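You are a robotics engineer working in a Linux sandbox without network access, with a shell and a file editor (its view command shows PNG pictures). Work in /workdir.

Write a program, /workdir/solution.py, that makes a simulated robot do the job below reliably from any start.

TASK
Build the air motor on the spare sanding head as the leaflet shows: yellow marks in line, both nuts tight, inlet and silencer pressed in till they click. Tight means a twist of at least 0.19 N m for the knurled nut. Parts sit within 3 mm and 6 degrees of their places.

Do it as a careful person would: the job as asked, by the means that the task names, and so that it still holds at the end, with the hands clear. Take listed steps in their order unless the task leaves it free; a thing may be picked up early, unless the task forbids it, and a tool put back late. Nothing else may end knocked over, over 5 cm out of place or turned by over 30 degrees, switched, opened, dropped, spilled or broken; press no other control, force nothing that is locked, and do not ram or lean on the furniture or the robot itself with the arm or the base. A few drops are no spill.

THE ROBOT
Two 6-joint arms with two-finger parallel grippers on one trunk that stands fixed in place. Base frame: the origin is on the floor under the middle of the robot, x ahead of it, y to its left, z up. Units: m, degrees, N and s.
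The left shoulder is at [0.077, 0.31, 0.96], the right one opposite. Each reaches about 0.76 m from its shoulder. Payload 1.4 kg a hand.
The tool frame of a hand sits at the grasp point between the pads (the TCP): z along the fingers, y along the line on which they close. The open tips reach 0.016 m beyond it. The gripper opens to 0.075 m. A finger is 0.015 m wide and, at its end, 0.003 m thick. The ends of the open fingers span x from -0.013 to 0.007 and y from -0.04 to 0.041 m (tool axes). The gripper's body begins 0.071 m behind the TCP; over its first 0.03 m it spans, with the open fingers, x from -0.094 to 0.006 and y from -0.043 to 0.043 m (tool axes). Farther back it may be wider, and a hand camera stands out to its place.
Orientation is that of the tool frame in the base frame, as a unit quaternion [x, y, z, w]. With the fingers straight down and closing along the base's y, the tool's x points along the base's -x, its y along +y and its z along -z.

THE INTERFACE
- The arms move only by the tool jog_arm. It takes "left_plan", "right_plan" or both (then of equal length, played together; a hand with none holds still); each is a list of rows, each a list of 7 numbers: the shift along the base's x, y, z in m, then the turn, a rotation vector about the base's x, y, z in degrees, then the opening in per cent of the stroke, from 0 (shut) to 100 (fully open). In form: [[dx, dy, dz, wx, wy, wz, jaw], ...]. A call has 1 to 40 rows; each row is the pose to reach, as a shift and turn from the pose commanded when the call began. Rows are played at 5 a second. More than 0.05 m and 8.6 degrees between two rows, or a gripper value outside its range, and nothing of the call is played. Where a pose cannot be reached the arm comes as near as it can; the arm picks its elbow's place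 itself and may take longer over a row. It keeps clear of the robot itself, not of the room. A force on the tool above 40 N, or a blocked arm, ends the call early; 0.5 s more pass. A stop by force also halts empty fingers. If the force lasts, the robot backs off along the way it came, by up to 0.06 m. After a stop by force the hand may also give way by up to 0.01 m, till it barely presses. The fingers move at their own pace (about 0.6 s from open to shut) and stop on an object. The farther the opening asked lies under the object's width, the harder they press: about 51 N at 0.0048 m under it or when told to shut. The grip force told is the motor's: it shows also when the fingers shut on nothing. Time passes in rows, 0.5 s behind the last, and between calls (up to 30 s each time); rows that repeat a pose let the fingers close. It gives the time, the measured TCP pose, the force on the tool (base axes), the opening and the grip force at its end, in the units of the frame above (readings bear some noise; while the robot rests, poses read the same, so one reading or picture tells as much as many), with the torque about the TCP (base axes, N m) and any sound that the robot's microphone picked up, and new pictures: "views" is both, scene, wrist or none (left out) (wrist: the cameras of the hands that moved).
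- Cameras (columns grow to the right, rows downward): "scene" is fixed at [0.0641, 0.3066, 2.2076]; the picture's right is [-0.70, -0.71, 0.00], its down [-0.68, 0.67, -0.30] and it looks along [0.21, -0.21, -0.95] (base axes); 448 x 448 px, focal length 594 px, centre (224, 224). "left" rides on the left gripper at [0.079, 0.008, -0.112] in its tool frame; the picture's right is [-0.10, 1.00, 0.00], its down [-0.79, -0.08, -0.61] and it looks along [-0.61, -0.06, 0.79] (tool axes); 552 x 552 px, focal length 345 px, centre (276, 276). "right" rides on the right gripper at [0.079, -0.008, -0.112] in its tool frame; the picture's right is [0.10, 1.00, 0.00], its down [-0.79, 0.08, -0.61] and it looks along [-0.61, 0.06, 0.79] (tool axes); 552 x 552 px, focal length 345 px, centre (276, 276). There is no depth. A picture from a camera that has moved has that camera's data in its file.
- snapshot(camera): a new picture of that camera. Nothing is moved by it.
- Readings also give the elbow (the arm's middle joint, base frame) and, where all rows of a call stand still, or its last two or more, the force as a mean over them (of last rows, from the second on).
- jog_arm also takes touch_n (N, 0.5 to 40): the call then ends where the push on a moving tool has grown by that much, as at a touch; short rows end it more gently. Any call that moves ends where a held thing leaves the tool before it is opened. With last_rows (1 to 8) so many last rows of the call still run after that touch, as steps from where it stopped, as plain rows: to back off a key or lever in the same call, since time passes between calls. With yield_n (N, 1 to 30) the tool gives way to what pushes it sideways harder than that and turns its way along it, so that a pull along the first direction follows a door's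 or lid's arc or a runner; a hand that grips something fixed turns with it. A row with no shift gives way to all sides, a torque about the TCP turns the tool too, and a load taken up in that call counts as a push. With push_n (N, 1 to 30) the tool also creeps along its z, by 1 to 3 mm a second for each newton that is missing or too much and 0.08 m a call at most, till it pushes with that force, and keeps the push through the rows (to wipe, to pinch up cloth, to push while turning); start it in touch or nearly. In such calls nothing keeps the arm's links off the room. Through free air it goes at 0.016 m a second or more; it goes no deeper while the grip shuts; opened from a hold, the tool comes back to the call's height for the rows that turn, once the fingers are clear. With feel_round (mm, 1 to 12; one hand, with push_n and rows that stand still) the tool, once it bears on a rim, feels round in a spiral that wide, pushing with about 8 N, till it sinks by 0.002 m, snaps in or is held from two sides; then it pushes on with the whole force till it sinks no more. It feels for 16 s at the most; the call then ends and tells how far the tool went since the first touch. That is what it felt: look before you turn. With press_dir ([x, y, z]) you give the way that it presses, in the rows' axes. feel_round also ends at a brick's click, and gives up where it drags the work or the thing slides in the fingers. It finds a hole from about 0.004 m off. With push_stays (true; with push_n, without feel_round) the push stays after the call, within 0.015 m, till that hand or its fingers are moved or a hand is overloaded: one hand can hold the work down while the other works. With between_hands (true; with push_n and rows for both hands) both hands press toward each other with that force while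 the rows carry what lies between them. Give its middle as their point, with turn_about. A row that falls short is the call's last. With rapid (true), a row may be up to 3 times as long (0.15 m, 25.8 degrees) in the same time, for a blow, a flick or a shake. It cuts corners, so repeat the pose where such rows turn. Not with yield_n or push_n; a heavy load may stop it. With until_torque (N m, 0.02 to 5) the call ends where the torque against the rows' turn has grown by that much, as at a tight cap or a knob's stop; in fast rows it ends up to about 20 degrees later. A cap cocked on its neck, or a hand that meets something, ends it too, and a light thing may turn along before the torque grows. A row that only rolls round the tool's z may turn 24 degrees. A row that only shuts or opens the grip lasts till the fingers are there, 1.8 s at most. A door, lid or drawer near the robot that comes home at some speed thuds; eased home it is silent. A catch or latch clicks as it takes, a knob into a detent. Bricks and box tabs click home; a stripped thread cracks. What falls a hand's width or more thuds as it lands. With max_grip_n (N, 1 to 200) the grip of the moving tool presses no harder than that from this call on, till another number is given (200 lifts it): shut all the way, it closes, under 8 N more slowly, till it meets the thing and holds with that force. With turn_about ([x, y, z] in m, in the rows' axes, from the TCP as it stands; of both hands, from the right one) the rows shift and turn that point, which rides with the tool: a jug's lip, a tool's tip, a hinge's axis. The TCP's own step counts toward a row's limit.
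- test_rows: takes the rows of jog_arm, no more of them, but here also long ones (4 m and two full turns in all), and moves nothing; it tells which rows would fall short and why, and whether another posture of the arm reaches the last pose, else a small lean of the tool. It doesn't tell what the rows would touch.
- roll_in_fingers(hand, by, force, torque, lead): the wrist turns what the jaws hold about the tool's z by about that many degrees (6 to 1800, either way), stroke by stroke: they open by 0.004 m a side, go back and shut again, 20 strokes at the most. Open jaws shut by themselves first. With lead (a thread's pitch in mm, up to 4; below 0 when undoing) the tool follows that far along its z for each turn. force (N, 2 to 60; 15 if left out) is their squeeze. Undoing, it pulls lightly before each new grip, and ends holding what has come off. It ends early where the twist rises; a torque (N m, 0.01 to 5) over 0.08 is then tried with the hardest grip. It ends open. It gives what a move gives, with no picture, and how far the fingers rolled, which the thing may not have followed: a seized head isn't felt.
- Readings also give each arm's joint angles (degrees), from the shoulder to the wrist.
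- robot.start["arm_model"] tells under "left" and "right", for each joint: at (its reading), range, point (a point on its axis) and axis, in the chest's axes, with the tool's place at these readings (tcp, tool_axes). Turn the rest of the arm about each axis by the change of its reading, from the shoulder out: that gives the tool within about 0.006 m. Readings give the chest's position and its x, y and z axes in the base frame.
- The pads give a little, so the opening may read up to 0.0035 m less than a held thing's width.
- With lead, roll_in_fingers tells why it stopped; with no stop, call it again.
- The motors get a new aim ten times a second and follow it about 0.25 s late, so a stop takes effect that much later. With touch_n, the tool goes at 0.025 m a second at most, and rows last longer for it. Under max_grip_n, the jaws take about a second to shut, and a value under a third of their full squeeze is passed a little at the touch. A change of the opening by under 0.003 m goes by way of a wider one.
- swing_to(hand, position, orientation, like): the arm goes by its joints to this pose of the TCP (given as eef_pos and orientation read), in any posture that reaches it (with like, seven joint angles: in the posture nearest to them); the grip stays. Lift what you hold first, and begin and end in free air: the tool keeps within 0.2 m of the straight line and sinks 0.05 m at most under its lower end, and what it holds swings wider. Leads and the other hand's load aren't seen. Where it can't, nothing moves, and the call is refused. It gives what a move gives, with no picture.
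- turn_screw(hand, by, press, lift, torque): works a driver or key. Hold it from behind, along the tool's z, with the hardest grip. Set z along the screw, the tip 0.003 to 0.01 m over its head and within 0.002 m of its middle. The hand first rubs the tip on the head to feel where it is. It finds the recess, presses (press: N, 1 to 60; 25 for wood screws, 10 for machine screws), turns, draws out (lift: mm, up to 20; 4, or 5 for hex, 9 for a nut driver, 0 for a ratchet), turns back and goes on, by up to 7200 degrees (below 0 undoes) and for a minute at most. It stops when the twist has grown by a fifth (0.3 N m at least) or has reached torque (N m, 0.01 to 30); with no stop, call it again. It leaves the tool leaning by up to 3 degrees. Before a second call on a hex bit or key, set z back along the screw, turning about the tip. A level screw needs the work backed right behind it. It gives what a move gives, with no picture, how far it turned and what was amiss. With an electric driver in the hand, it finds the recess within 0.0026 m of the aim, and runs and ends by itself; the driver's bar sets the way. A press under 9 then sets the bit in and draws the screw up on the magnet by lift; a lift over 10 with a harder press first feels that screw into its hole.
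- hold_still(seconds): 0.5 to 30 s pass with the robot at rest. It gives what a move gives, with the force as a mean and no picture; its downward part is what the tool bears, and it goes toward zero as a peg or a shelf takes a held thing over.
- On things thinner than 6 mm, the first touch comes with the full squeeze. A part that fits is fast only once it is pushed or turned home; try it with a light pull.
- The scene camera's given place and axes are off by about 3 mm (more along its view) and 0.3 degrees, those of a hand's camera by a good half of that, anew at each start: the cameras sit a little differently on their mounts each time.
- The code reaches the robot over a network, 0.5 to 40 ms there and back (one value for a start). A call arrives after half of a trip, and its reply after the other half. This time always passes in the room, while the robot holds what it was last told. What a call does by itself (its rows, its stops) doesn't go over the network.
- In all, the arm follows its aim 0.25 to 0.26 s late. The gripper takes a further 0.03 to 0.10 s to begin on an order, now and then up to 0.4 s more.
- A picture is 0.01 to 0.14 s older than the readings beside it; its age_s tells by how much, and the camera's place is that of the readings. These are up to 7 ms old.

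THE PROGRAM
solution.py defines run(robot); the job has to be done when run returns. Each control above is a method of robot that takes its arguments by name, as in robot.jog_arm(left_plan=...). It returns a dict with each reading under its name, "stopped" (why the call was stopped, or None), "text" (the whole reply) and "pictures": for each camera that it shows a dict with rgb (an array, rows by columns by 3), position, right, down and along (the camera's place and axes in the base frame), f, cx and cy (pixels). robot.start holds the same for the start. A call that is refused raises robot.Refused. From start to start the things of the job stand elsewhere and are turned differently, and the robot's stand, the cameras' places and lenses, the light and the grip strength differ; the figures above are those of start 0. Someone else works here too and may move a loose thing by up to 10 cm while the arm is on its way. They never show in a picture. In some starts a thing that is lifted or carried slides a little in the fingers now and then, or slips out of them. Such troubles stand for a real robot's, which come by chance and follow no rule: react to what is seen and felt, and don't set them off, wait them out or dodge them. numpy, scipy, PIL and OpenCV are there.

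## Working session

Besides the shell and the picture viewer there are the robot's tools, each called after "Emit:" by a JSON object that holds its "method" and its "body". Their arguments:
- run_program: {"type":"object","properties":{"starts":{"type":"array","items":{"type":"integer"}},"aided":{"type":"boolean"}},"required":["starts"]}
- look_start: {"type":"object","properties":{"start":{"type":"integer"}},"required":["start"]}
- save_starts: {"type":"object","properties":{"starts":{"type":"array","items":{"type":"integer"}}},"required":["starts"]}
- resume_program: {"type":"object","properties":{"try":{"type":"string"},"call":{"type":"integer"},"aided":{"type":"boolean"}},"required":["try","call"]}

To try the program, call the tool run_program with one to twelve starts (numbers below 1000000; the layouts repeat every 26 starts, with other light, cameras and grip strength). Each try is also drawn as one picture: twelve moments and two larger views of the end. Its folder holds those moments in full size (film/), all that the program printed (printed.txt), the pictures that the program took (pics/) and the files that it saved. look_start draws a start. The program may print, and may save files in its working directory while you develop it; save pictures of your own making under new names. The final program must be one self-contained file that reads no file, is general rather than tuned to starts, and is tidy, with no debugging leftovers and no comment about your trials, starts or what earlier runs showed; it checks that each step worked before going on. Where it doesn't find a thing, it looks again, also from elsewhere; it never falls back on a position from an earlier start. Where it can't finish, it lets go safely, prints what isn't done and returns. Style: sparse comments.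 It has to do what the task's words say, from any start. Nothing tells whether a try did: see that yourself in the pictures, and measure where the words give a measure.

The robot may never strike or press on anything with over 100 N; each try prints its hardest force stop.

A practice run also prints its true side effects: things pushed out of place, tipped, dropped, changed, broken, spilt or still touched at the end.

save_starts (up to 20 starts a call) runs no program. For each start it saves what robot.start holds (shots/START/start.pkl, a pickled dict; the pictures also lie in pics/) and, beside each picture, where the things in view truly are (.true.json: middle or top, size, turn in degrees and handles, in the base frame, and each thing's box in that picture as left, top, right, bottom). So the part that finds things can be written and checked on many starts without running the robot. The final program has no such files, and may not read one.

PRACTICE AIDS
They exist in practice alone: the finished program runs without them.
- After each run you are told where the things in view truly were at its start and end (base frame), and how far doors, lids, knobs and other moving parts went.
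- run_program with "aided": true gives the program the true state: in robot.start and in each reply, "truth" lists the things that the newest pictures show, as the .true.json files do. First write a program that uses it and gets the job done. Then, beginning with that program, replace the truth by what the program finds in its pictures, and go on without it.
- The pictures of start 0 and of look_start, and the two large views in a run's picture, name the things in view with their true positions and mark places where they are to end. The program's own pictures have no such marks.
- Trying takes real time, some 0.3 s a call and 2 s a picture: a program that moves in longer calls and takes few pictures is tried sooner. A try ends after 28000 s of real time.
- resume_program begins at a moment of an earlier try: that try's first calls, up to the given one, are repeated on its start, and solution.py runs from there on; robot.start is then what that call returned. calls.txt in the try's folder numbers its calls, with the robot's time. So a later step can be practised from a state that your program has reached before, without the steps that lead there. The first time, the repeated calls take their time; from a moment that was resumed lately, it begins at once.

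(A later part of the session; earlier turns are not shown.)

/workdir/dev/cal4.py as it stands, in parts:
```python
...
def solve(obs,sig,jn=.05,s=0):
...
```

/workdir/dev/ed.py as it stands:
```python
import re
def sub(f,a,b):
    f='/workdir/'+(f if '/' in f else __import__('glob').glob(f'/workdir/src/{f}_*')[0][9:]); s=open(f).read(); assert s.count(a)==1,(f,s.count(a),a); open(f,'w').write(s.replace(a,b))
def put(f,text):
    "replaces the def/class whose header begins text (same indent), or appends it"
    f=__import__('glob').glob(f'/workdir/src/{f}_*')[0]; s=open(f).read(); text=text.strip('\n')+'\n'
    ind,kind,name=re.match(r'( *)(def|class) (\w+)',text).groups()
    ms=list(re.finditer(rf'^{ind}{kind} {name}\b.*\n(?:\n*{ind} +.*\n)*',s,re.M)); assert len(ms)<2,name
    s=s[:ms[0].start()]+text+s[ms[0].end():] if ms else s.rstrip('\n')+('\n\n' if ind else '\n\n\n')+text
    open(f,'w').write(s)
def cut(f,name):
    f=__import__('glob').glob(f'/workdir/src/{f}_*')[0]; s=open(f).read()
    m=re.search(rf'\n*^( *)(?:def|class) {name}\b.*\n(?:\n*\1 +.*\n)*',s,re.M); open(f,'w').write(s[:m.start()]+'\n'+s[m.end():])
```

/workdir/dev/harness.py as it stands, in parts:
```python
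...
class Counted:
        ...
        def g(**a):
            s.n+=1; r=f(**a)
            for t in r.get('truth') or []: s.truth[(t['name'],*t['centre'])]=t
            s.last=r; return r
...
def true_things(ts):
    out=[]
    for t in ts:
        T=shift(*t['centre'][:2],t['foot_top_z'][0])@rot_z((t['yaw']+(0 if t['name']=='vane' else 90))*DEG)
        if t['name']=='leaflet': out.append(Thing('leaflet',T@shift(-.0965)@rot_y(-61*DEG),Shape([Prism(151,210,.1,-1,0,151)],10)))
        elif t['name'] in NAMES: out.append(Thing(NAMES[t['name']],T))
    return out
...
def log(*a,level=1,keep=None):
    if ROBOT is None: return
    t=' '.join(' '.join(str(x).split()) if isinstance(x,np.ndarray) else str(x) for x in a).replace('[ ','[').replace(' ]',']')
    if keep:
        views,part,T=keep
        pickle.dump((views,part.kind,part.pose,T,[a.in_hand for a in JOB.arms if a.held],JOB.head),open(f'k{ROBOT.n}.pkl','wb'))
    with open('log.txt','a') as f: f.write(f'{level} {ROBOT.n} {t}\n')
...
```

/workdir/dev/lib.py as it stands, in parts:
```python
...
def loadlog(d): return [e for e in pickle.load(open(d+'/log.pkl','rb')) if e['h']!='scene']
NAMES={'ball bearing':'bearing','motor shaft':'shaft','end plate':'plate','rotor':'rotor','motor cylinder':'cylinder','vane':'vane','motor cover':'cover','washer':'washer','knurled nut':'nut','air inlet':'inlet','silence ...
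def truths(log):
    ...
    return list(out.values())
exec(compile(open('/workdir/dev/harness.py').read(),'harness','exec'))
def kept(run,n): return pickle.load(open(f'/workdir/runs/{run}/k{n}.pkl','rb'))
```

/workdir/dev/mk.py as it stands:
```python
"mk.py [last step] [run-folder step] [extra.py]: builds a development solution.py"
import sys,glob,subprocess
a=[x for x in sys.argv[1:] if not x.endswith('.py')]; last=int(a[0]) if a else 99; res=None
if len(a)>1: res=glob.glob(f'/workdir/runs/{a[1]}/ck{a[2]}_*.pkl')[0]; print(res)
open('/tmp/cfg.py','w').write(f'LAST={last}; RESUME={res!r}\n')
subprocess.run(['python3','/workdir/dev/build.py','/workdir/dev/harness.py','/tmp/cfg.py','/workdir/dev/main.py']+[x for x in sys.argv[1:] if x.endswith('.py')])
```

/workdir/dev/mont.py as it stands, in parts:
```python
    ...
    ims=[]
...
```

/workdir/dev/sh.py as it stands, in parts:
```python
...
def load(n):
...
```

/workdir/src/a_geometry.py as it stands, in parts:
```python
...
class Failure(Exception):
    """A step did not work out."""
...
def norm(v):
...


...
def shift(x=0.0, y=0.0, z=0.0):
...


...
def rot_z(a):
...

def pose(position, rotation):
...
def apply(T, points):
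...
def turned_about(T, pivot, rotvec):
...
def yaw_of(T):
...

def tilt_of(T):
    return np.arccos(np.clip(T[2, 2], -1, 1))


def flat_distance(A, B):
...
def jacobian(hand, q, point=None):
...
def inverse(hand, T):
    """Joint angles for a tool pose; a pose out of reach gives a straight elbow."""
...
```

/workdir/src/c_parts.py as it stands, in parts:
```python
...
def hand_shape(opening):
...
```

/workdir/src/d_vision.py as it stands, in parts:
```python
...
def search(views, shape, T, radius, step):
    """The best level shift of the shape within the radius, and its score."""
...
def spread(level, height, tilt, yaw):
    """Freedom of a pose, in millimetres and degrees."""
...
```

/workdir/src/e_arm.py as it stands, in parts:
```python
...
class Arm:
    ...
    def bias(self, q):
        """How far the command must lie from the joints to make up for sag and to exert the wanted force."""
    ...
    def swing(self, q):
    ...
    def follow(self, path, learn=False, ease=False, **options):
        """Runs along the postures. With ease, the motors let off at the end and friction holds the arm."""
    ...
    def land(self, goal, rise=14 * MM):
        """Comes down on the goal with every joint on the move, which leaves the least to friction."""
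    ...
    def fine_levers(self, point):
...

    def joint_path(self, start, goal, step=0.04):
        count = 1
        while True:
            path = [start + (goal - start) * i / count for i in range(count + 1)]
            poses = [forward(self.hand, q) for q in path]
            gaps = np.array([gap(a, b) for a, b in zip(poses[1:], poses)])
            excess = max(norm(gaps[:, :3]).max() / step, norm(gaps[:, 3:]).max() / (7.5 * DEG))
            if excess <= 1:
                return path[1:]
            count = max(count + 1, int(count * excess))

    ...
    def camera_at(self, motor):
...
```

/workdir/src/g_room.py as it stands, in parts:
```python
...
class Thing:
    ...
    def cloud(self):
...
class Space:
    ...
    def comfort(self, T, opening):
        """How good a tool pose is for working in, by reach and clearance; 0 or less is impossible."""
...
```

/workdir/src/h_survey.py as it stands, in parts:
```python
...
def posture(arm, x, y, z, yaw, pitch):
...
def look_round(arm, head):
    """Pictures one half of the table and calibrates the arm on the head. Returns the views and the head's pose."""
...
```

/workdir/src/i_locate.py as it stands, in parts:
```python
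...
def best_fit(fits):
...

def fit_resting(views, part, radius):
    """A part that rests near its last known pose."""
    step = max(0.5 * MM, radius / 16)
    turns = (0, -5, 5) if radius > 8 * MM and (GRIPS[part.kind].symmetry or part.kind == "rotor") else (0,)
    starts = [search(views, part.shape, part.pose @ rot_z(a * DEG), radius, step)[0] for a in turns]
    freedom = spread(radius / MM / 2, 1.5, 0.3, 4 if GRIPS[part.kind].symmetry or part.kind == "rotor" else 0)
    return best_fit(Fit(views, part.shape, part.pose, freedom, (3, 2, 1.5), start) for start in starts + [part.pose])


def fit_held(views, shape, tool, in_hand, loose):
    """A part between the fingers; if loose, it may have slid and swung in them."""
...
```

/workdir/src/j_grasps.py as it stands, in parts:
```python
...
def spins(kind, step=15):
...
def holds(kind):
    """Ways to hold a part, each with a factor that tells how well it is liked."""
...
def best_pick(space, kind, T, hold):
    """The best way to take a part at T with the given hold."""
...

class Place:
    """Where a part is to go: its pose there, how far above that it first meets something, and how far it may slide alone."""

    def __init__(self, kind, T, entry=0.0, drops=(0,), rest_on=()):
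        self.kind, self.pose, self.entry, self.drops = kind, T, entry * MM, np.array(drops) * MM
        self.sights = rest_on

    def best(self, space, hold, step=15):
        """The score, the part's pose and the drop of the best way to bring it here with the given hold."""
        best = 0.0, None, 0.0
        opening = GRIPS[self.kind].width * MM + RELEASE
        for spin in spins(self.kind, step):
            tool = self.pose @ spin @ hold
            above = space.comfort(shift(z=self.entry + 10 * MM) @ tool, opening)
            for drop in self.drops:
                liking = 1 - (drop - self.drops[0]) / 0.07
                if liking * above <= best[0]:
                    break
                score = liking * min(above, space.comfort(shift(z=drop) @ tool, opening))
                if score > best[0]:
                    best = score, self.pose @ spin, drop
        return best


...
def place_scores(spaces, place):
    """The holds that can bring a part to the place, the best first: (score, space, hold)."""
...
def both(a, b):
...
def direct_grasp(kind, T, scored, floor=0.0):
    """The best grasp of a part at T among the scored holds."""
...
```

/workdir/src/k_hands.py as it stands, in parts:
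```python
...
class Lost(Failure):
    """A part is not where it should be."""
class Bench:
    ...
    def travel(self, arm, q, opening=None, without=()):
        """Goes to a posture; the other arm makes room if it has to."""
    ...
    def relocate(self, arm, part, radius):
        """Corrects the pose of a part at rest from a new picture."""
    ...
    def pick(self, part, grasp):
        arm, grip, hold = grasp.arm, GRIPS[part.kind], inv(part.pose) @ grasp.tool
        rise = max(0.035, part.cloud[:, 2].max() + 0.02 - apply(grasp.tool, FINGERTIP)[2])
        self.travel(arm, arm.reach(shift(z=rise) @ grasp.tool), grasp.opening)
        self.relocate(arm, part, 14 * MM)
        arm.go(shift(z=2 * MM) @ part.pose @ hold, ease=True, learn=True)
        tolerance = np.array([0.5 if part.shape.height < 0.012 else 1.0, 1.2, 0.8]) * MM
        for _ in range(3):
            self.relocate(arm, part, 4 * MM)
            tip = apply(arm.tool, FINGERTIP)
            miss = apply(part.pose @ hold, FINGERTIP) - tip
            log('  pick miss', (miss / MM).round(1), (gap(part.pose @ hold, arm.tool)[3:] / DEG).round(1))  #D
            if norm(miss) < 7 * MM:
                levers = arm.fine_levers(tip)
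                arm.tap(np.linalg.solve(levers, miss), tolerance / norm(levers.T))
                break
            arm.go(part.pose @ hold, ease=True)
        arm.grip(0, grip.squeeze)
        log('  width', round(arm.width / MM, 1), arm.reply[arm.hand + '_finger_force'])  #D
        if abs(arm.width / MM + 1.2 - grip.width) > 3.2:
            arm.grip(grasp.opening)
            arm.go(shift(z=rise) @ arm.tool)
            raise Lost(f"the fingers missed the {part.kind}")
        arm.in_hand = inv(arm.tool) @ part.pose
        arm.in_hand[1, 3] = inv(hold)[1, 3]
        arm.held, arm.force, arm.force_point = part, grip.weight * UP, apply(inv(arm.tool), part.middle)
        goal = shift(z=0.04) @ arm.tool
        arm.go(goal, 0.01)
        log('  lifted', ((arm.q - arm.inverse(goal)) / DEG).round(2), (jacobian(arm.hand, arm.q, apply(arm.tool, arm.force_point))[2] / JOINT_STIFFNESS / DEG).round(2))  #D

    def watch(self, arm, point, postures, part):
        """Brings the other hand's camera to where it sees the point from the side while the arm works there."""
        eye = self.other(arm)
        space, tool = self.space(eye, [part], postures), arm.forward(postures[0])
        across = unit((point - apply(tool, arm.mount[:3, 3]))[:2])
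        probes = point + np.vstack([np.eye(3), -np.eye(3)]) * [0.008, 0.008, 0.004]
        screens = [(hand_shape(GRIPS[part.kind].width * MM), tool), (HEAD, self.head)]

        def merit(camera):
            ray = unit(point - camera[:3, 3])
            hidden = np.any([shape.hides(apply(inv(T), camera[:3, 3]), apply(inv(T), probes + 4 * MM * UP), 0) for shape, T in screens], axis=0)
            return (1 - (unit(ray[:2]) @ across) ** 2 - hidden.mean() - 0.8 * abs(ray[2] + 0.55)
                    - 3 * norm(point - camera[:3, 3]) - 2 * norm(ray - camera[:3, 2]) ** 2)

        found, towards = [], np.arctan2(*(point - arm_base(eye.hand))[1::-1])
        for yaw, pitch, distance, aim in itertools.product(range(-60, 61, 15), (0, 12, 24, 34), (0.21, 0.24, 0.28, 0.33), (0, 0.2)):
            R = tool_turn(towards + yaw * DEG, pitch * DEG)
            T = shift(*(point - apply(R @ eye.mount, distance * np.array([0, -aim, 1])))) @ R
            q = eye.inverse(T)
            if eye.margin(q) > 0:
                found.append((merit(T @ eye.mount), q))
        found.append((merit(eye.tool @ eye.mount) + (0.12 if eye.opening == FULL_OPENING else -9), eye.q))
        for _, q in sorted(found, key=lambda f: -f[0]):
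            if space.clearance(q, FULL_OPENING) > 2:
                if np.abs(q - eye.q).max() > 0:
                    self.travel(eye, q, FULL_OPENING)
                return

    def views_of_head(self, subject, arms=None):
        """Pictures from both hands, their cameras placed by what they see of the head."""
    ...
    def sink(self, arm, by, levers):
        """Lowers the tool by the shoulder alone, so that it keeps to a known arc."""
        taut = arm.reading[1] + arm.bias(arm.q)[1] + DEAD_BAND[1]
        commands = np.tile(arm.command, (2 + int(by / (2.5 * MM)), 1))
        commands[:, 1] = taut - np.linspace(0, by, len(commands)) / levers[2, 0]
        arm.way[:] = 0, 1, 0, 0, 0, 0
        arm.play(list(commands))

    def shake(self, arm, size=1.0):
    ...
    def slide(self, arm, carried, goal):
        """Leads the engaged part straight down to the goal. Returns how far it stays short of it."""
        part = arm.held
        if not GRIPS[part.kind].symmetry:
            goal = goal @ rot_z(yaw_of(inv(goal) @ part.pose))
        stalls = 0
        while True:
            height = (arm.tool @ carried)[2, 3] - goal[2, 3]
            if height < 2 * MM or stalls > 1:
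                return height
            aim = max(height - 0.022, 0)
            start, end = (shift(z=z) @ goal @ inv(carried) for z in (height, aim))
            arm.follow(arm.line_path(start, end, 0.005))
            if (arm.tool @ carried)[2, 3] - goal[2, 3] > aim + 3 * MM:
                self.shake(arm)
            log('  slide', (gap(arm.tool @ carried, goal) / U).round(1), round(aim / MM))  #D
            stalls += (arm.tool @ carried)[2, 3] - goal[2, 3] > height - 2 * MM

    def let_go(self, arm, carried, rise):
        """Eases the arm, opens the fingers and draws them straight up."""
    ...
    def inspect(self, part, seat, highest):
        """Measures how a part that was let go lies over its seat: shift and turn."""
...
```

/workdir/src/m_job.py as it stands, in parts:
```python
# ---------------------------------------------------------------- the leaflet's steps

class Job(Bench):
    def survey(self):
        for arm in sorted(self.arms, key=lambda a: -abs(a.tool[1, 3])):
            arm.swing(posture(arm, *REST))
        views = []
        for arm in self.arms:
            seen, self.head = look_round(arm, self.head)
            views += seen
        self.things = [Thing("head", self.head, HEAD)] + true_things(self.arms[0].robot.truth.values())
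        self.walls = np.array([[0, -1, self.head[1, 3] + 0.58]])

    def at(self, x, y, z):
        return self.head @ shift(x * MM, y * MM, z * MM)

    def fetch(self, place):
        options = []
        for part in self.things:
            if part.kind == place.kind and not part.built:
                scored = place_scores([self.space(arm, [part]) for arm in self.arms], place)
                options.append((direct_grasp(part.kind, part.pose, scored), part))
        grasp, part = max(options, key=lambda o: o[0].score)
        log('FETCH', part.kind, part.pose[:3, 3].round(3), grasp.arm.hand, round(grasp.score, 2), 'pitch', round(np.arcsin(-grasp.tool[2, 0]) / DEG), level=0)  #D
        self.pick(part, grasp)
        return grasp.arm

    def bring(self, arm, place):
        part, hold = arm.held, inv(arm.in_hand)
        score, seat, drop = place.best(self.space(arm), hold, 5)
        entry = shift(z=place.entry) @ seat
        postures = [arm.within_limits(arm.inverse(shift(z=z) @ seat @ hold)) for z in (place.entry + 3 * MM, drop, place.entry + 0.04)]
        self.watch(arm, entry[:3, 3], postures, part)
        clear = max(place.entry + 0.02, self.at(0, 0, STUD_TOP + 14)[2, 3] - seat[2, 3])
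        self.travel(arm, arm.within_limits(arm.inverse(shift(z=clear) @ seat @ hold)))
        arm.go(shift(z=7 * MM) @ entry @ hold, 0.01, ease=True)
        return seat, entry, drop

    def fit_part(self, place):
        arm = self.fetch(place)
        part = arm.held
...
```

```bash
cd /workdir/dev && python3 - <<'E'
from ed import *
put('i','''
def fit_resting(views, part, radius):
    """A part that rests near its last known pose."""
    wide, angular = radius > 8 * MM, bool(GRIPS[part.kind].symmetry or part.kind == "rotor")
    found = [search(views, part.shape, shift(z=z * MM) @ part.pose @ rot_z(a * DEG), radius, max(0.5 * MM, radius / 16))
             for z in ((-4, 0, 4) if wide else (0,)) for a in ((-5, 0, 5) if wide and angular else (0,))]
    starts = [T for T, _ in sorted(found, key=lambda f: -f[1])[:3]] + [part.pose]
    freedom = spread(radius / MM / 2, 2.5 if wide else 1.5, 0.5, 4 * angular)
    return best_fit(Fit(views, part.shape, part.pose, freedom, (4, 3, 2, 1.5), start) for start in starts)
''')
put('j','''
class Place:
    """Where a part is to go: its pose there, how far above that it first meets something, and how far it may slide alone."""

    def __init__(self, kind, T, entry=0.0, drops=(0,), mate=None):
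        self.kind, self.pose, self.entry, self.drops, self.mate = kind, T, entry * MM, np.array(drops) * MM, mate

    def best(self, space, hold, step=15):
        """The score, the part's pose and the drop of the best way to bring it here with the given hold."""
        best = 0.0, None, 0.0
        opening = GRIPS[self.kind].width * MM + RELEASE
        for spin in spins(self.kind, step):
            tool = self.pose @ spin @ hold
            above = space.comfort(shift(z=self.entry + 10 * MM) @ tool, opening)
            for drop in self.drops:
                liking = 1 - (drop - self.drops[0]) / 0.07
                if liking * above <= best[0]:
                    break
                score = liking * min(above, space.comfort(shift(z=drop) @ tool, opening))
                if score > best[0]:
                    best = score, self.pose @ spin, drop
        return best
''')
sub('k',"arm.go(shift(z=2 * MM) @ part.pose @ hold, ease=True, learn=True)","arm.land(shift(z=2 * MM) @ part.pose @ hold, rise - 0.01)")
sub('k',"""        log('  lifted', ((arm.q - arm.inverse(goal)) / DEG).round(2), (jacobian(arm.hand, arm.q, apply(arm.tool, arm.force_point))[2] / JOINT_STIFFNESS / DEG).round(2))  #D
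""","""        weigh(arm)  #D
""")
sub('k',"(hand_shape(GRIPS[part.kind].width * MM), tool), (HEAD, self.head)]","(hand_shape(GRIPS[part.kind].width * MM), tool), (HEAD, self.head)]\n        screens += [(t.shape, t.pose) for t in self.things if t.built and t.cloud[:, 2].max() > point[2] + 4 * MM]")
put('k','''
    def locate_held(self, arm, loose, mate=None):
        """Measures where the held part and its mate are."""
        part = arm.held
        part.pose = arm.tool @ arm.in_hand
        views = self.views_of_head(part)
        own = views[self.arms.index(arm)]
        fit = fit_held(views, part.shape, own.tool, arm.in_hand, loose)
        log('  held', (gap(inv(own.tool) @ fit.pose, arm.in_hand) / U).round(1), round(fit.support, 2), fit.count, keep=(views, part, fit.pose), level=2)  #D
        if fit.support < 0.35:
            raise Lost(f"the {part.kind} is not seen in the fingers")
        part.pose, arm.in_hand = fit.pose, inv(own.tool) @ fit.pose
        if mate:
            for view in views:
                view.screens = [s for s in view.screens if s[1] is not mate.pose] + [(part.shape, part.pose)]
            refit_mate(views, mate)
        return inv(arm.tool) @ fit.pose
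''')
put('i','''
def refit_mate(views, mate):
    """Corrects the pose of a part on the motor that has some play."""
    turns = (0, -6, 6) if mate.kind == "rotor" else (0,)
    freedom = spread(0.5, 0.3, 2 if mate.kind == "shaft" else 0.3, 8 if mate.kind == "rotor" else 1)
    fit = best_fit(Fit(views, mate.shape, mate.pose, freedom, (3, 2, 1.5), mate.pose @ rot_z(a * DEG)) for a in turns)
    log('  mate', (gap(fit.pose, mate.pose) / U).round(1), round(fit.support, 2), fit.count, level=2)  #D
    if fit.support > 0.4:
        mate.pose = fit.pose
''')
put('k','''
    def engage(self, arm, goal, depth, mate):
        """Lines the held part up over the goal, where it first meets its counterpart, and sinks it in."""
        part, sunk, shaken = arm.held, False, False
        on_mate = inv(mate.pose) @ goal if mate else None
        for attempt in range(16):
            carried = self.locate_held(arm, attempt == 0, mate)
            if mate:
                goal = upright(mate.pose @ on_mate)
            if not GRIPS[part.kind].symmetry:
                goal = goal @ rot_z(yaw_of(inv(goal) @ part.pose))
            miss = gap(goal, part.pose)
            levers = arm.fine_levers(part.pose[:3, 3])
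            turns = np.linalg.solve(levers, miss[:3])
            aside = norm(levers[:, 1:] @ turns[1:])
            log(' engage', (miss / U).round(1), 'aside', round(aside / MM, 2), 'sunk' * sunk)  #D
            if miss[2] > 0.4 * depth and norm(miss[:2]) < 2.5 * MM:
                return carried, goal
            if sunk and not shaken and norm(miss[:2]) < 2 * MM:
                arm.shake()
                shaken = True
            elif sunk or norm(miss[3:]) > 1.4 * DEG or aside > 4 * MM or not -9 * MM < miss[2] < -MM:
                arm.land(shift(z=4.5 * MM) @ goal @ inv(carried))
                sunk = shaken = False
            else:
                arm.tap(turns, np.array([1, 0.2 * MM, 0.2 * MM]) / norm(levers.T))
                if aside < (0.6 if part.kind == "vane" else 1.5) * MM:
                    arm.sink((arm.tool @ carried)[2, 3] - goal[2, 3] + depth + 1.5 * MM, levers)
                    sunk = True
        raise Failure(f"the {part.kind} did not go in")
''')
cut('k','sink'); cut('k','shake')
sub('k','self.shake(arm)','arm.shake()')
sub('e','''    def joint_path(''','''    def sink(self, by, levers):
        """Lowers the tool by the shoulder alone, so that it keeps to a known arc."""
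        taut = self.reading[1] + self.bias(self.q)[1] + DEAD_BAND[1]
        commands = np.tile(self.command, (2 + int(by / (2.5 * MM)), 1))
        commands[:, 1] = taut - np.linspace(0, by, len(commands)) / levers[2, 0]
        self.way[:] = 0, 1, 0, 0, 0, 0
        self.play(list(commands))

    def shake(self):
        """Rocks the joints just beyond their friction, so that a part that binds can find its way."""
        centre = self.command - self.way * (DEAD_BAND + JOINT_LAG) * [1, 0, 1, 1, 1, 1]
        reach = DEAD_BAND * [1.2, 0, 0.9, 1.5, 1.5, 1.5]
        self.play([centre + reach * np.cos(k * np.pi / 3 + np.array([0, 0, 1.6, 1.6, 0, 3])) for k in range(12)] + [centre])
        self.way *= [0, 1, 0, 0, 0, 0]

    def relax(self):
        self.way[:] = 0
        self.play([self.reading + self.bias(self.q)])

    def joint_path(''')
sub('k','''        arm.way[:] = 0
        arm.play([arm.reading + arm.bias(arm.q)])
''','''        arm.relax()
''')
sub('a','''def tilt_of''','''def upright(T):
    return shift(*T[:3, 3]) @ rot_z(yaw_of(T))


def tilt_of''')
open('/workdir/src/m_job.py','w').write('''# ---------------------------------------------------------------- the leaflet's steps

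class Job(Bench):
    def survey(self):
        for arm in sorted(self.arms, key=lambda a: -abs(a.tool[1, 3])):
            arm.swing(posture(arm, *REST))
        views = []
        for arm in self.arms:
            seen, self.head = look_round(arm, self.head)
            views += seen
        self.things = [Thing("head", self.head, HEAD)] + true_things(self.arms[0].robot.truth.values())
        self.walls = np.array([[0, -1, self.head[1, 3] + 0.58]])
        keep_survey(self, views)  #D

    def at(self, x, y, z):
        return self.head @ shift(x * MM, y * MM, z * MM)

    def built(self, kind):
        return [t for t in self.things if t.kind == kind and t.built]

    def free_spots(self, part):
        """Places on the table where the part can be put down, the handiest first."""
        tree = cKDTree(np.vstack([t.cloud[:, :2] for t in self.things if t is not part]))
        front = max(self.head[0, 3] - 0.215 + part.shape.reach, 0.25)
        grid = np.array(list(itertools.product(np.arange(front, 0.58, 0.02), np.arange(-0.42, 0.43, 0.02))))
        room = tree.query(grid)[0] - part.shape.reach
        merit = np.minimum(room, 0.06) - 0.06 * norm(grid - part.pose[:2, 3]) - 0.1 * np.abs(grid[:, 0] - 0.42)
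        spots = []
        for k in np.argsort(-merit):
            if room[k] > 0.012 and all(norm(grid[k] - spot) > 0.09 for spot in spots):
                spots.append(grid[k])
        return [shift(*spot, TABLE_Z) for spot in spots]

    def plan_detour(self, part, spaces, scored, floor):
        """A grasp and a place on the table from which the part can be taken better."""
        best = Grasp(floor, None, None, 0), None
        picks = [(best_pick(space, part.kind, part.pose, hold), liking, space, hold) for space in spaces for hold, liking in holds(part.kind)]
        picks = sorted((p for p in picks if p[0].score > 0), key=lambda p: -p[0].score * p[1])[:24]
        for spot, yaw in itertools.product(self.free_spots(part)[:8], range(0, GRIPS[part.kind].symmetry or 1, 45)):
            place, there = Place(part.kind, spot @ rot_z(yaw * DEG), 15), Grasp(0.0, None, None, 0)
            for grasp, liking, space, hold in picks:
                if liking * both(grasp.score, 1.8) > max(there.score, best[0].score / 1.2):
                    score = liking * both(grasp.score, place.best(space, hold)[0])
                    there = max(there, grasp._replace(score=score), key=lambda g: g.score)
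            if both(there.score, 2) > best[0].score:
                score = both(there.score, direct_grasp(part.kind, place.pose, scored).score)
                if score > best[0].score:
                    best = there._replace(score=score), place
            if picks and best[0].score > min(1.4, picks[0][0].score):
                break
        return best

    def put_down(self, arm, place):
        part, hold = arm.held, inv(arm.in_hand)
        seat = place.best(self.space(arm), hold, 5)[1]
        self.travel(arm, arm.reach(shift(z=0.04) @ seat @ hold))
        arm.go(shift(z=-6 * MM) @ seat @ hold, 0.006)
        self.let_go(arm, arm.in_hand, 0.05)
        part.pose = shift(*part.pose[:2, 3], TABLE_Z) @ rot_z(yaw_of(part.pose))
        self.relocate(arm, part, 14 * MM)

    def fetch(self, places):
        """Takes up a part so that it can go to one of the places."""
        kind, options = places[0].kind, []
        scored = sorted((s for place in places for s in place_scores([self.space(arm) for arm in self.arms], place)), key=lambda s: -s[0])
        for part in self.things:
            if part.kind == kind and not part.built:
                spaces = {arm: self.space(arm, [part]) for arm in self.arms}
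                ranked = [(score, spaces[space.arm], hold) for score, space, hold in scored]
                options.append((direct_grasp(kind, part.pose, ranked), part, list(spaces.values()), ranked))
        grasp, part, spaces, ranked = max(options, key=lambda o: o[0].score)
        if grasp.score < min(GOOD, 0.8 * scored[0][0]):
            first, stop = self.plan_detour(part, spaces, ranked, 1.25 * grasp.score)
            if stop:
                log('DETOUR', kind, part.pose[:3, 3].round(3), stop.pose[:2, 3].round(2), first.arm.hand, round(first.score, 2), level=0)  #D
                self.pick(part, first)
                self.put_down(first.arm, stop)
                grasp = direct_grasp(kind, part.pose, ranked)
        if not grasp.arm:
            raise Failure(f"no grasp takes the {kind} to its place")
        log('FETCH', part.kind, part.pose[:3, 3].round(3), grasp.arm.hand, round(grasp.score, 2), 'pitch', round(np.arcsin(-grasp.tool[2, 0]) / DEG), level=0)  #D
        self.pick(part, grasp)
        return grasp.arm

    def insert(self, places):
        """Fetches a part and leads it into the best of the places, without letting go."""
        arm = self.fetch(places)
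        part, hold, space = arm.held, inv(arm.in_hand), self.space(arm)
        (_, seat, drop), place = max(((p.best(space, hold, 5), p) for p in places), key=lambda o: o[0][0])
        entry = shift(z=place.entry) @ seat
        postures = [arm.reach(shift(z=z) @ seat @ hold) for z in (place.entry + 3 * MM, drop, place.entry + 0.04)]
        self.watch(arm, entry[:3, 3], postures, part)
        clear = max(place.entry + 0.02, self.at(0, 0, STUD_TOP + 14)[2, 3] - seat[2, 3])
        self.travel(arm, arm.reach(shift(z=clear) @ seat @ hold))
        arm.land(shift(z=7 * MM) @ entry @ hold)
        carried, entry = self.engage(arm, entry, min(6 * MM, place.entry - drop), place.mate)
        seat = shift(z=-place.entry) @ entry
        self.slide(arm, carried, shift(z=drop) @ seat)
        return arm, carried, seat, place

    def leave(self, arm, carried):
        top = max(self.at(0, 0, STUD_TOP)[2, 3], (arm.tool @ carried)[2, 3] + arm.held.shape.height)
        self.let_go(arm, carried, top + 0.015 - apply(arm.tool, FINGERTIP)[2])

    def stack(self, kind, y, z, entry, drops, mate=None):
        arm, carried, seat, place = self.insert([Place(kind, self.at(0, y, z), entry, drops, mate and self.built(mate)[0])])
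        part = arm.held
        self.leave(arm, carried)
        self.inspect(part, self.at(0, y, z) @ rot_z(yaw_of(inv(self.head) @ seat)), place.entry)
        part.built = True

    def slot_places(self, turned=0.0):
        """The rotor's empty slots, as they would stand if it were turned."""
        rotor, places = self.built("rotor")[0], []
        for k in range(5):
            slot = upright(rotor.pose) @ rot_z(72 * k * DEG)
            if all(flat_distance(slot @ shift(15 * MM), vane.pose) > 7 * MM for vane in self.built("vane")):
                slot = slot @ rot_z(turned)
                play = 3.1 + 2.1 * np.cos(yaw_of(inv(self.head) @ slot))
                if play > 2.4:
                    places.append(Place("vane", slot @ shift((14.3 + min(play / 2, 1.8)) * MM), 30, (20, 23), rotor))
        return places

    def vane(self):
        arm, carried, seat, place = self.insert(self.slot_places())
        part, rotor, space = arm.held, place.mate, self.space(arm)
        part.pose, part.built = seat, True
        pivot, width = rotor.pose[:3, 3], GRIPS["vane"].width * MM
        if len(self.built("vane")) < 5:
            options = []
            for way in (1, -1):
                ease = 2.0
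                for angle in way * np.arange(0, 80, 6) * DEG:
                    ease = min(ease, space.comfort(turned_about(arm.tool, pivot, angle * UP), width)) if angle else ease
                    then = max((p.best(space, inv(carried))[0] for p in self.slot_places(angle)), default=0)
                    options.append((min(1.5 * ease, then) - 0.3 * abs(angle), angle))
            angle = max(options)[1]
            log('  turn rotor', round(angle / DEG), round(max(options)[0], 2))  #D
            if angle:
                start = arm.tool
                arm.follow([arm.reach(turned_about(start, pivot, a * UP)) for a in np.linspace(0, angle, 2 + int(abs(angle) / (4 * DEG)))[1:]])
                for thing in [rotor] + self.built("vane"):
                    thing.pose = turned_about(thing.pose, pivot, angle * UP)
        seat = part.pose
        self.leave(arm, carried)
        self.inspect(part, seat, place.entry)

    def nut(self, y):
        arm, carried, seat, place = self.insert([Place("nut", self.at(0, y, 145), 6, (0,))])
        part = arm.held
        nut_test(self, arm, carried, seat)

    def fitting(self, kind, x):
        cover = self.built("cover")[0]
        arm, carried, seat, place = self.insert([Place(kind, upright(cover.pose) @ shift(x * MM, 0, 14.6 * MM), 12, (0,), cover)])
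        press_test(self, arm, carried, seat)

    def steps(self):
        return ([lambda: self.stack("bearing", 0, 62, 8, (5,)),
                 lambda: self.stack("shaft", 0, 58, 12, (1,)),
                 lambda: self.stack("plate", 0, 70, 81, (1, 10, 20)),
                 lambda: self.stack("rotor", 0, 80, 48, (1, 8), "shaft"),
                 lambda: self.stack("cylinder", 0, 80, 71, (1, 8))] + [self.vane] * 5 +
                [lambda: self.stack("plate", 0, 110, 41, (1,)),
                 lambda: self.stack("bearing", 0, 120, 8, (1,)),
                 lambda: self.stack("cover", 0, 120, 31, (1,)),
                 lambda: self.stack("washer", 36, 136, 15, (4,)),
                 lambda: self.stack("washer", -36, 136, 15, (4,)),
                 lambda: self.nut(36), lambda: self.nut(-36),
                 lambda: self.fitting("inlet", -16), lambda: self.fitting("silencer", 16)])
''')
open('/workdir/dev/harness.py','a').write('''
def wrench(arm): return np.r_[arm.reply[arm.hand+'_force'],arm.reply[arm.hand+'_ft_torque']]
def weigh(arm):
    T=arm.tool; out=[]
    for z in (.04,0,.04,0):
        arm.go(shift(z=z)@T,.01); out.append(np.r_[wrench(arm),jacobian(arm.hand,arm.reading).T@wrench(arm),arm.command-arm.reading])
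    pickle.dump(out,open('wr.pkl','ab')); log('  weigh',arm.held.kind,np.array(out)[:,2],np.mean(out,0)[:3].round(1))
def keep_survey(job,views):
    import os; log('cwd',os.getcwd())
    for v in views: v.camera,v.mount=v.arm.camera_at(v.motor),v.arm.mount
    pickle.dump((views,job.head,list(ROBOT.truth.values())),open('survey.pkl','wb'))
''')
E
python3 mk.py 15; cat > t.py <<'E'
from lib import *
for run in ('014_start0','014_start5','014_start6'):
    J,_=pickle.load(open(glob.glob(f'/workdir/runs/{run}/ck0_*')[0],'rb'))
    def pick(part,g): J.part=part; print(' pick',part.kind,part.pose[:3,3].round(2),round(yaw_of(part.pose)/DEG),g.arm.hand,round(g.score,2),round(np.arcsin(-g.tool[2,0])/DEG),round(time.time()-t0,1))
    def put(arm,pl): J.part.pose=pl.pose
    J.pick=pick; J.put_down=put
    for k,z,e in (('cylinder',80,71),('cover',120,31)):
        t0=time.time(); J.fetch([Place(k,J.at(0,0,z),e,(1,))])
E
python3 t.py
```

```text
 pick cylinder [0.31 0.01 0.74] -132 right 1.77 25 0.2
 pick cover [ 0.35 -0.38  0.74] -83 right 1.79 25 0.1
 pick cylinder [0.41 0.07 0.74] -159 left 1.85 0 0.5
 pick cylinder [0.4  0.1  0.74] 135 left 1.79 35 0.5
 pick cover [ 0.46 -0.3   0.74] 2 right 1.87 5 0.2
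 pick cylinder [0.5  0.16 0.74] -50 right 1.77 35 0.2
 pick cover [ 0.54 -0.22  0.74] -160 right 1.86 10 0.2
```

Emit:
{"method": "run_program", "body": {"starts": [0,5,13,15,16,19], "aided": true}}

```text
start 0: the program ran to its end; ended at 448 s after 355 calls; force stops 0; side effects: am vane1 is still touched; am vane1 does not stay where it was left; picture: runs/016_start0/film.png
truly, at the start (base frame, m): ball bearing middle [0.325, 0.25, 0.744], turned 60.0 degrees; ball bearing middle [0.341, -0.276, 0.744], turned 29.0 degrees; motor shaft middle [0.584, 0.328, 0.781], turned -85.0 degrees; end plate middle [0.417, 0.172, 0.745], turned -73.0 degrees; end plate middle [0.344, -0.154, 0.745], turned 108.0 degrees; rotor middle [0.323, 0.118, 0.755], turned 43.0 degrees; motor cylinder middle [0.311, 0.011, 0.755], turned 138.0 degrees; vane middle [0.476, 0.368, 0.761], turned -85.0 degrees; vane middle [0.508, 0.371, 0.761], turned -85.0 degrees; vane middle [0.54, 0.373, 0.761], turned -85.0 degrees; vane middle [0.572, 0.376, 0.761], turned -85.0 degrees; vane middle [0.603, 0.379, 0.761], turned -85.0 degrees; motor cover middle [0.349, -0.378, 0.754], turned -173.0 degrees; washer middle [0.456, -0.304, 0.757], turned -86.0 degrees; washer middle [0.459, -0.348, 0.757], turned -86.0 degrees; knurled nut middle [0.514, -0.471, 0.749], turned 106.0 degrees
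truly, at the end (base frame, m): ball bearing middle [0.325, 0.25, 0.744], turned 60.0 degrees; motor shaft middle [0.49, -0.003, 0.833], turned -106.0 degrees; end plate middle [0.49, -0.002, 0.815], turned -90.0 degrees; end plate middle [0.344, -0.154, 0.745], turned 108.0 degrees; rotor middle [0.49, -0.003, 0.835], turned 18.0 degrees; motor cylinder middle [0.49, -0.002, 0.835], turned -90.0 degrees; vane middle [0.489, 0.013, 0.869], turned -88.0 degrees; motor cover middle [0.349, -0.378, 0.754], turned -173.0 degrees; knurled nut middle [0.514, -0.471, 0.749], turned 106.0 degrees; knurled nut middle [0.554, -0.205, 0.749], turned 27.0 degrees; air inlet middle [0.614, -0.196, 0.762], turned 46.0 degrees; silencer middle [0.64, -0.389, 0.764], turned -16.0 degrees; parts board middle [0.526, -0.321, 0.75], turned -86.0 degrees; leaflet middle [0.752, -0.075, 0.873], turned -93.0 degrees; vane block middle [0.542, 0.352, 0.754], turned -85.0 degrees
step 5 355     carried, entry = self.engage(arm, entry, min(6 * MM, place.entry - drop), place.mate)
                     ~~~~~~~~~~~^^^^^^^^^^^^^^^^^^^^^^^^^^^^^^^^^^^^^^^^^^^^^^^^^^^^^^^^^
  File "solution.py", line 1491, in engage
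    raise Failure(f"the {part.kind} did not go in")
sol.Failure: the vane did not go in

real 370 cpu 21

start 5: the program ran to its end; ended at 372 s after 328 calls; force stops 0; side effects: am rotor is still touched; picture: runs/016_start5/film.png
truly, at the start (base frame, m): ball bearing middle [0.27, 0.006, 0.744], turned 43.0 degrees; ball bearing middle [0.277, -0.121, 0.744], turned 64.0 degrees; motor shaft middle [0.594, 0.179, 0.781], turned -93.0 degrees; end plate middle [0.351, 0.219, 0.745], turned -133.0 degrees; end plate middle [0.353, -0.304, 0.745], turned -120.0 degrees; rotor middle [0.416, 0.372, 0.755], turned -67.0 degrees; motor cylinder middle [0.41, 0.071, 0.755], turned 111.0 degrees; vane middle [0.492, 0.234, 0.761], turned -93.0 degrees; vane middle [0.524, 0.232, 0.761], turned -93.0 degrees; vane middle [0.556, 0.23, 0.761], turned -93.0 degrees; vane middle [0.588, 0.228, 0.761], turned -93.0 degrees; vane middle [0.62, 0.226, 0.761], turned -93.0 degrees; motor cover middle [0.461, -0.296, 0.754], turned -88.0 degrees; washer middle [0.327, -0.49, 0.757], turned -66.0 degrees; washer middle [0.344, -0.53, 0.757], turned -66.0 degrees; knurled nut middle [0.555, -0.264, 0.749], turned -111.0 degrees
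truly, at the end (base frame, m): ball bearing middle [0.277, -0.121, 0.744], turned 64.0 degrees; motor shaft middle [0.44, -0.103, 0.833], turned -93.0 degrees; end plate middle [0.351, 0.219, 0.745], turned -133.0 degrees; end plate middle [0.44, -0.102, 0.815], turned -90.0 degrees; rotor middle [0.44, -0.103, 0.887], turned 155.0 degrees; motor cylinder middle [0.41, 0.071, 0.755], turned 111.0 degrees; vane middle [0.492, 0.234, 0.761], turned -93.0 degrees; vane middle [0.524, 0.232, 0.761], turned -93.0 degrees; motor cover middle [0.461, -0.296, 0.754], turned -88.0 degrees; washer middle [0.327, -0.49, 0.757], turned -66.0 degrees; washer middle [0.344, -0.53, 0.757], turned -66.0 degrees; knurled nut middle [0.555, -0.264, 0.749], turned -111.0 degrees; knurled nut middle [0.553, -0.42, 0.749], turned -114.0 degrees; air inlet middle [0.528, -0.329, 0.762], turned 146.0 degrees; silencer middle [0.276, -0.371, 0.764], turned -70.0 degrees; leaflet middle [0.736, -0.087, 0.873], turned -82.0 degrees
step 3 328     carried, entry = self.engage(arm, entry, min(6 * MM, place.entry - drop), place.mate)
                     ~~~~~~~~~~~^^^^^^^^^^^^^^^^^^^^^^^^^^^^^^^^^^^^^^^^^^^^^^^^^^^^^^^^^
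  File "solution.py", line 1491, in engage
    raise Failure(f"the {part.kind} did not go in")
sol.Failure: the rotor did not go in

real 302 cpu 19

start 13: the program ran to its end; ended at 172 s after 136 calls; force stops 0; side effects: none; picture: runs/016_start13/film.png
truly, at the start (base frame, m): ball bearing middle [0.387, 0.177, 0.744], turned 68.0 degrees; ball bearing middle [0.29, -0.044, 0.744], turned 87.0 degrees; motor shaft middle [0.573, 0.298, 0.781], turned -110.0 degrees; end plate middle [0.288, -0.135, 0.745], turned -13.0 degrees; end plate middle [0.299, -0.266, 0.745], turned -125.0 degrees; rotor middle [0.492, 0.203, 0.755], turned -8.0 degrees; motor cylinder middle [0.328, 0.379, 0.755], turned -4.0 degrees; vane middle [0.492, 0.38, 0.761], turned -110.0 degrees; vane middle [0.522, 0.369, 0.761], turned -110.0 degrees; vane middle [0.553, 0.358, 0.761], turned -110.0 degrees; vane middle [0.583, 0.347, 0.761], turned -110.0 degrees; vane middle [0.613, 0.336, 0.761], turned -110.0 degrees; motor cover middle [0.505, -0.198, 0.754], turned 87.0 degrees; washer middle [0.407, -0.315, 0.757], turned -90.0 degrees; washer middle [0.407, -0.359, 0.757], turned -90.0 degrees; knurled nut middle [0.435, -0.482, 0.749], turned 16.0 degrees
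truly, at the end (base frame, m): ball bearing middle [0.387, 0.177, 0.744], turned 68.0 degrees; ball bearing middle [0.44, -0.002, 0.806], turned 105.0 degrees; motor shaft middle [0.574, 0.298, 0.781], turned -111.0 degrees; end plate middle [0.288, -0.135, 0.745], turned -13.0 degrees; end plate middle [0.299, -0.266, 0.745], turned -125.0 degrees; rotor middle [0.492, 0.203, 0.755], turned -8.0 degrees; motor cylinder middle [0.328, 0.379, 0.755], turned -4.0 degrees; vane middle [0.522, 0.369, 0.761], turned -110.0 degrees; vane middle [0.553, 0.358, 0.761], turned -110.0 degrees; vane middle [0.583, 0.347, 0.761], turned -110.0 degrees; vane middle [0.613, 0.336, 0.761], turned -110.0 degrees; motor cover middle [0.505, -0.198, 0.754], turned 87.0 degrees; washer middle [0.407, -0.315, 0.757], turned -90.0 degrees; washer middle [0.407, -0.359, 0.757], turned -90.0 degrees; knurled nut middle [0.435, -0.482, 0.749], turned 16.0 degrees; knurled nut middle [0.501, -0.443, 0.749], turned 83.0 degrees
step 1 136     self.pick(part, grasp)
    ~~~~~~~~~^^^^^^^^^^^^^
  File "solution.py", line 1397, in pick
    raise Lost(f"the fingers missed the {part.kind}")
sol.Lost: the fingers missed the shaft

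real 78 cpu 9

start 15: the program ran to its end; ended at 244 s after 198 calls; force stops 0; side effects: none; picture: runs/016_start15/film.png
truly, at the start (base frame, m): ball bearing middle [0.44, 0.323, 0.744], turned -78.0 degrees; ball bearing middle [0.389, -0.302, 0.744], turned -44.0 degrees; motor shaft middle [0.626, 0.251, 0.781], turned -100.0 degrees; end plate middle [0.529, 0.136, 0.745], turned -86.0 degrees; end plate middle [0.506, -0.254, 0.745], turned -163.0 degrees; rotor middle [0.289, 0.087, 0.755], turned -82.0 degrees; motor cylinder middle [0.392, 0.231, 0.755], turned 106.0 degrees; vane middle [0.532, 0.317, 0.761], turned -100.0 degrees; vane middle [0.564, 0.311, 0.761], turned -100.0 degrees; vane middle [0.595, 0.306, 0.761], turned -100.0 degrees; vane middle [0.627, 0.301, 0.761], turned -100.0 degrees; vane middle [0.658, 0.296, 0.761], turned -100.0 degrees; motor cover middle [0.332, -0.1, 0.754], turned -41.0 degrees; washer middle [0.464, -0.339, 0.757], turned -94.0 degrees; washer middle [0.461, -0.382, 0.757], turned -94.0 degrees; knurled nut middle [0.375, -0.229, 0.749], turned -125.0 degrees
truly, at the end (base frame, m): ball bearing middle [0.44, 0.323, 0.744], turned -78.0 degrees; ball bearing middle [0.49, -0.051, 0.806], turned 16.0 degrees; motor shaft middle [0.483, -0.051, 0.845], turned -105.0 degrees; end plate middle [0.529, 0.136, 0.745], turned -86.0 degrees; end plate middle [0.49, -0.052, 0.884], turned -90.0 degrees; rotor middle [0.289, 0.087, 0.755], turned -82.0 degrees; motor cylinder middle [0.392, 0.231, 0.755], turned 106.0 degrees; vane middle [0.658, 0.295, 0.761], turned -100.0 degrees; motor cover middle [0.332, -0.1, 0.754], turned -41.0 degrees; washer middle [0.464, -0.339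, 0.757], turned -94.0 degrees; washer middle [0.461, -0.382, 0.757], turned -94.0 degrees; knurled nut middle [0.375, -0.229, 0.749], turned -125.0 degrees; knurled nut middle [0.368, -0.425, 0.749], turned 63.0 degrees; air inlet middle [0.496, -0.466, 0.762], turned -17.0 degrees; silencer middle [0.38, -0.354, 0.764], turned -43.0 degrees; leaflet middle [0.711, -0.074, 0.873], turned -96.0 degrees
step 3 198     arm = self.fetch(places)
  File "solution.py", line 1603, in fetch
    if grasp.score < min(GOOD, 0.8 * scored[0][0]):
                                     ~~~~~~^^^
IndexError: list index out of range

real 177 cpu 12

start 16: the program ran to its end; ended at 298 s after 262 calls; force stops 0; side effects: am plate0 is still touched; picture: runs/016_start16/film.png
truly, at the start (base frame, m): ball bearing middle [0.307, -0.058, 0.744], turned -10.0 degrees; ball bearing middle [0.349, -0.408, 0.744], turned -39.0 degrees; motor shaft middle [0.625, 0.279, 0.781], turned -90.0 degrees; end plate middle [0.315, 0.035, 0.745], turned 8.0 degrees; end plate middle [0.352, -0.289, 0.745], turned 16.0 degrees; rotor middle [0.617, 0.151, 0.755], turned 171.0 degrees; motor cylinder middle [0.524, 0.163, 0.755], turned 68.0 degrees; vane middle [0.521, 0.328, 0.761], turned -90.0 degrees; vane middle [0.553, 0.328, 0.761], turned -90.0 degrees; vane middle [0.585, 0.328, 0.761], turned -90.0 degrees; vane middle [0.617, 0.328, 0.761], turned -90.0 degrees; vane middle [0.649, 0.328, 0.761], turned -90.0 degrees; motor cover middle [0.492, -0.224, 0.754], turned -1.0 degrees; washer middle [0.47, -0.382, 0.757], turned -86.0 degrees; washer middle [0.473, -0.426, 0.757], turned -86.0 degrees; knurled nut middle [0.586, -0.308, 0.749], turned 34.0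 degrees
truly, at the end (base frame, m): ball bearing middle [0.491, -0.052, 0.806], turned 43.0 degrees; ball bearing middle [0.349, -0.408, 0.744], turned -39.0 degrees; motor shaft middle [0.491, -0.052, 0.833], turned -111.0 degrees; end plate middle [0.489, -0.052, 0.894], turned 90.0 degrees; end plate middle [0.352, -0.289, 0.745], turned 16.0 degrees; rotor middle [0.617, 0.151, 0.755], turned 171.0 degrees; motor cylinder middle [0.524, 0.163, 0.755], turned 68.0 degrees; vane middle [0.521, 0.328, 0.761], turned -90.0 degrees; vane middle [0.553, 0.328, 0.761], turned -90.0 degrees; motor cover middle [0.492, -0.224, 0.754], turned -1.0 degrees; knurled nut middle [0.586, -0.308, 0.749], turned 34.0 degrees; knurled nut middle [0.306, -0.187, 0.749], turned 112.0 degrees; air inlet middle [0.606, -0.127, 0.762], turned -150.0 degrees; silencer middle [0.674, -0.404, 0.748], turned -87.0 degrees; leaflet middle [0.798, -0.059, 0.873], turned -101.0 degrees; vane block middle [0.585, 0.306, 0.754], turned -90.0 degrees
step 2 262     carried, entry = self.engage(arm, entry, min(6 * MM, place.entry - drop), place.mate)
                     ~~~~~~~~~~~^^^^^^^^^^^^^^^^^^^^^^^^^^^^^^^^^^^^^^^^^^^^^^^^^^^^^^^^^
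  File "solution.py", line 1491, in engage
    raise Failure(f"the {part.kind} did not go in")
sol.Failure: the plate did not go in

real 219 cpu 14

start 19: the program ran to its end; ended at 313 s after 257 calls; force stops 0; side effects: am rotor is still touched; picture: runs/016_start19/film.png
truly, at the start (base frame, m): ball bearing middle [0.28, 0.054, 0.744], turned 28.0 degrees; ball bearing middle [0.313, -0.105, 0.744], turned 102.0 degrees; motor shaft middle [0.555, 0.36, 0.781], turned -94.0 degrees; end plate middle [0.344, 0.225, 0.745], turned 43.0 degrees; end plate middle [0.379, -0.139, 0.745], turned -86.0 degrees; rotor middle [0.429, 0.494, 0.755], turned -82.0 degrees; motor cylinder middle [0.35, 0.426, 0.755], turned 179.0 degrees; vane middle [0.455, 0.417, 0.761], turned -94.0 degrees; vane middle [0.487, 0.414, 0.761], turned -94.0 degrees; vane middle [0.519, 0.412, 0.761], turned -94.0 degrees; vane middle [0.551, 0.41, 0.761], turned -94.0 degrees; vane middle [0.583, 0.407, 0.761], turned -94.0 degrees; motor cover middle [0.495, -0.15, 0.754], turned 25.0 degrees; washer middle [0.307, -0.305, 0.757], turned -85.0 degrees; washer middle [0.311, -0.349, 0.757], turned -85.0 degrees; knurled nut middle [0.261, -0.118, 0.749], turned 43.0 degrees
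truly, at the end (base frame, m): ball bearing middle [0.313, -0.105, 0.744], turned 102.0 degrees; motor shaft middle [0.44, 0.048, 0.833], turned -119.0 degrees; end plate middle [0.44, 0.049, 0.815], turned -90.0 degrees; end plate middle [0.379, -0.139, 0.745], turned -86.0 degrees; rotor middle [0.441, 0.044, 0.883], turned -175.0 degrees; motor cylinder middle [0.35, 0.426, 0.755], turned 179.0 degrees; vane middle [0.455, 0.417, 0.761], turned -94.0 degrees; vane middle [0.487, 0.414, 0.761], turned -94.0 degrees; vane middle [0.519, 0.412, 0.761], turned -94.0 degrees; vane middle [0.551, 0.41, 0.761], turned -94.0 degrees; vane middle [0.583, 0.407, 0.761], turned -94.0 degrees; motor cover middle [0.495, -0.15, 0.754], turned 25.0 degrees; washer middle [0.307, -0.305, 0.757], turned -85.0 degrees; washer middle [0.311, -0.349, 0.757], turned -85.0 degrees; knurled nut middle [0.261, -0.118, 0.749], turned 43.0 degrees; knurled nut middle [0.554, -0.304, 0.749], turned 174.0 degrees
step 3 257     carried, entry = self.engage(arm, entry, min(6 * MM, place.entry - drop), place.mate)
                     ~~~~~~~~~~~^^^^^^^^^^^^^^^^^^^^^^^^^^^^^^^^^^^^^^^^^^^^^^^^^^^^^^^^^
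  File "solution.py", line 1491, in engage
    raise Failure(f"the {part.kind} did not go in")
sol.Failure: the rotor did not go in

real 236 cpu 16
```

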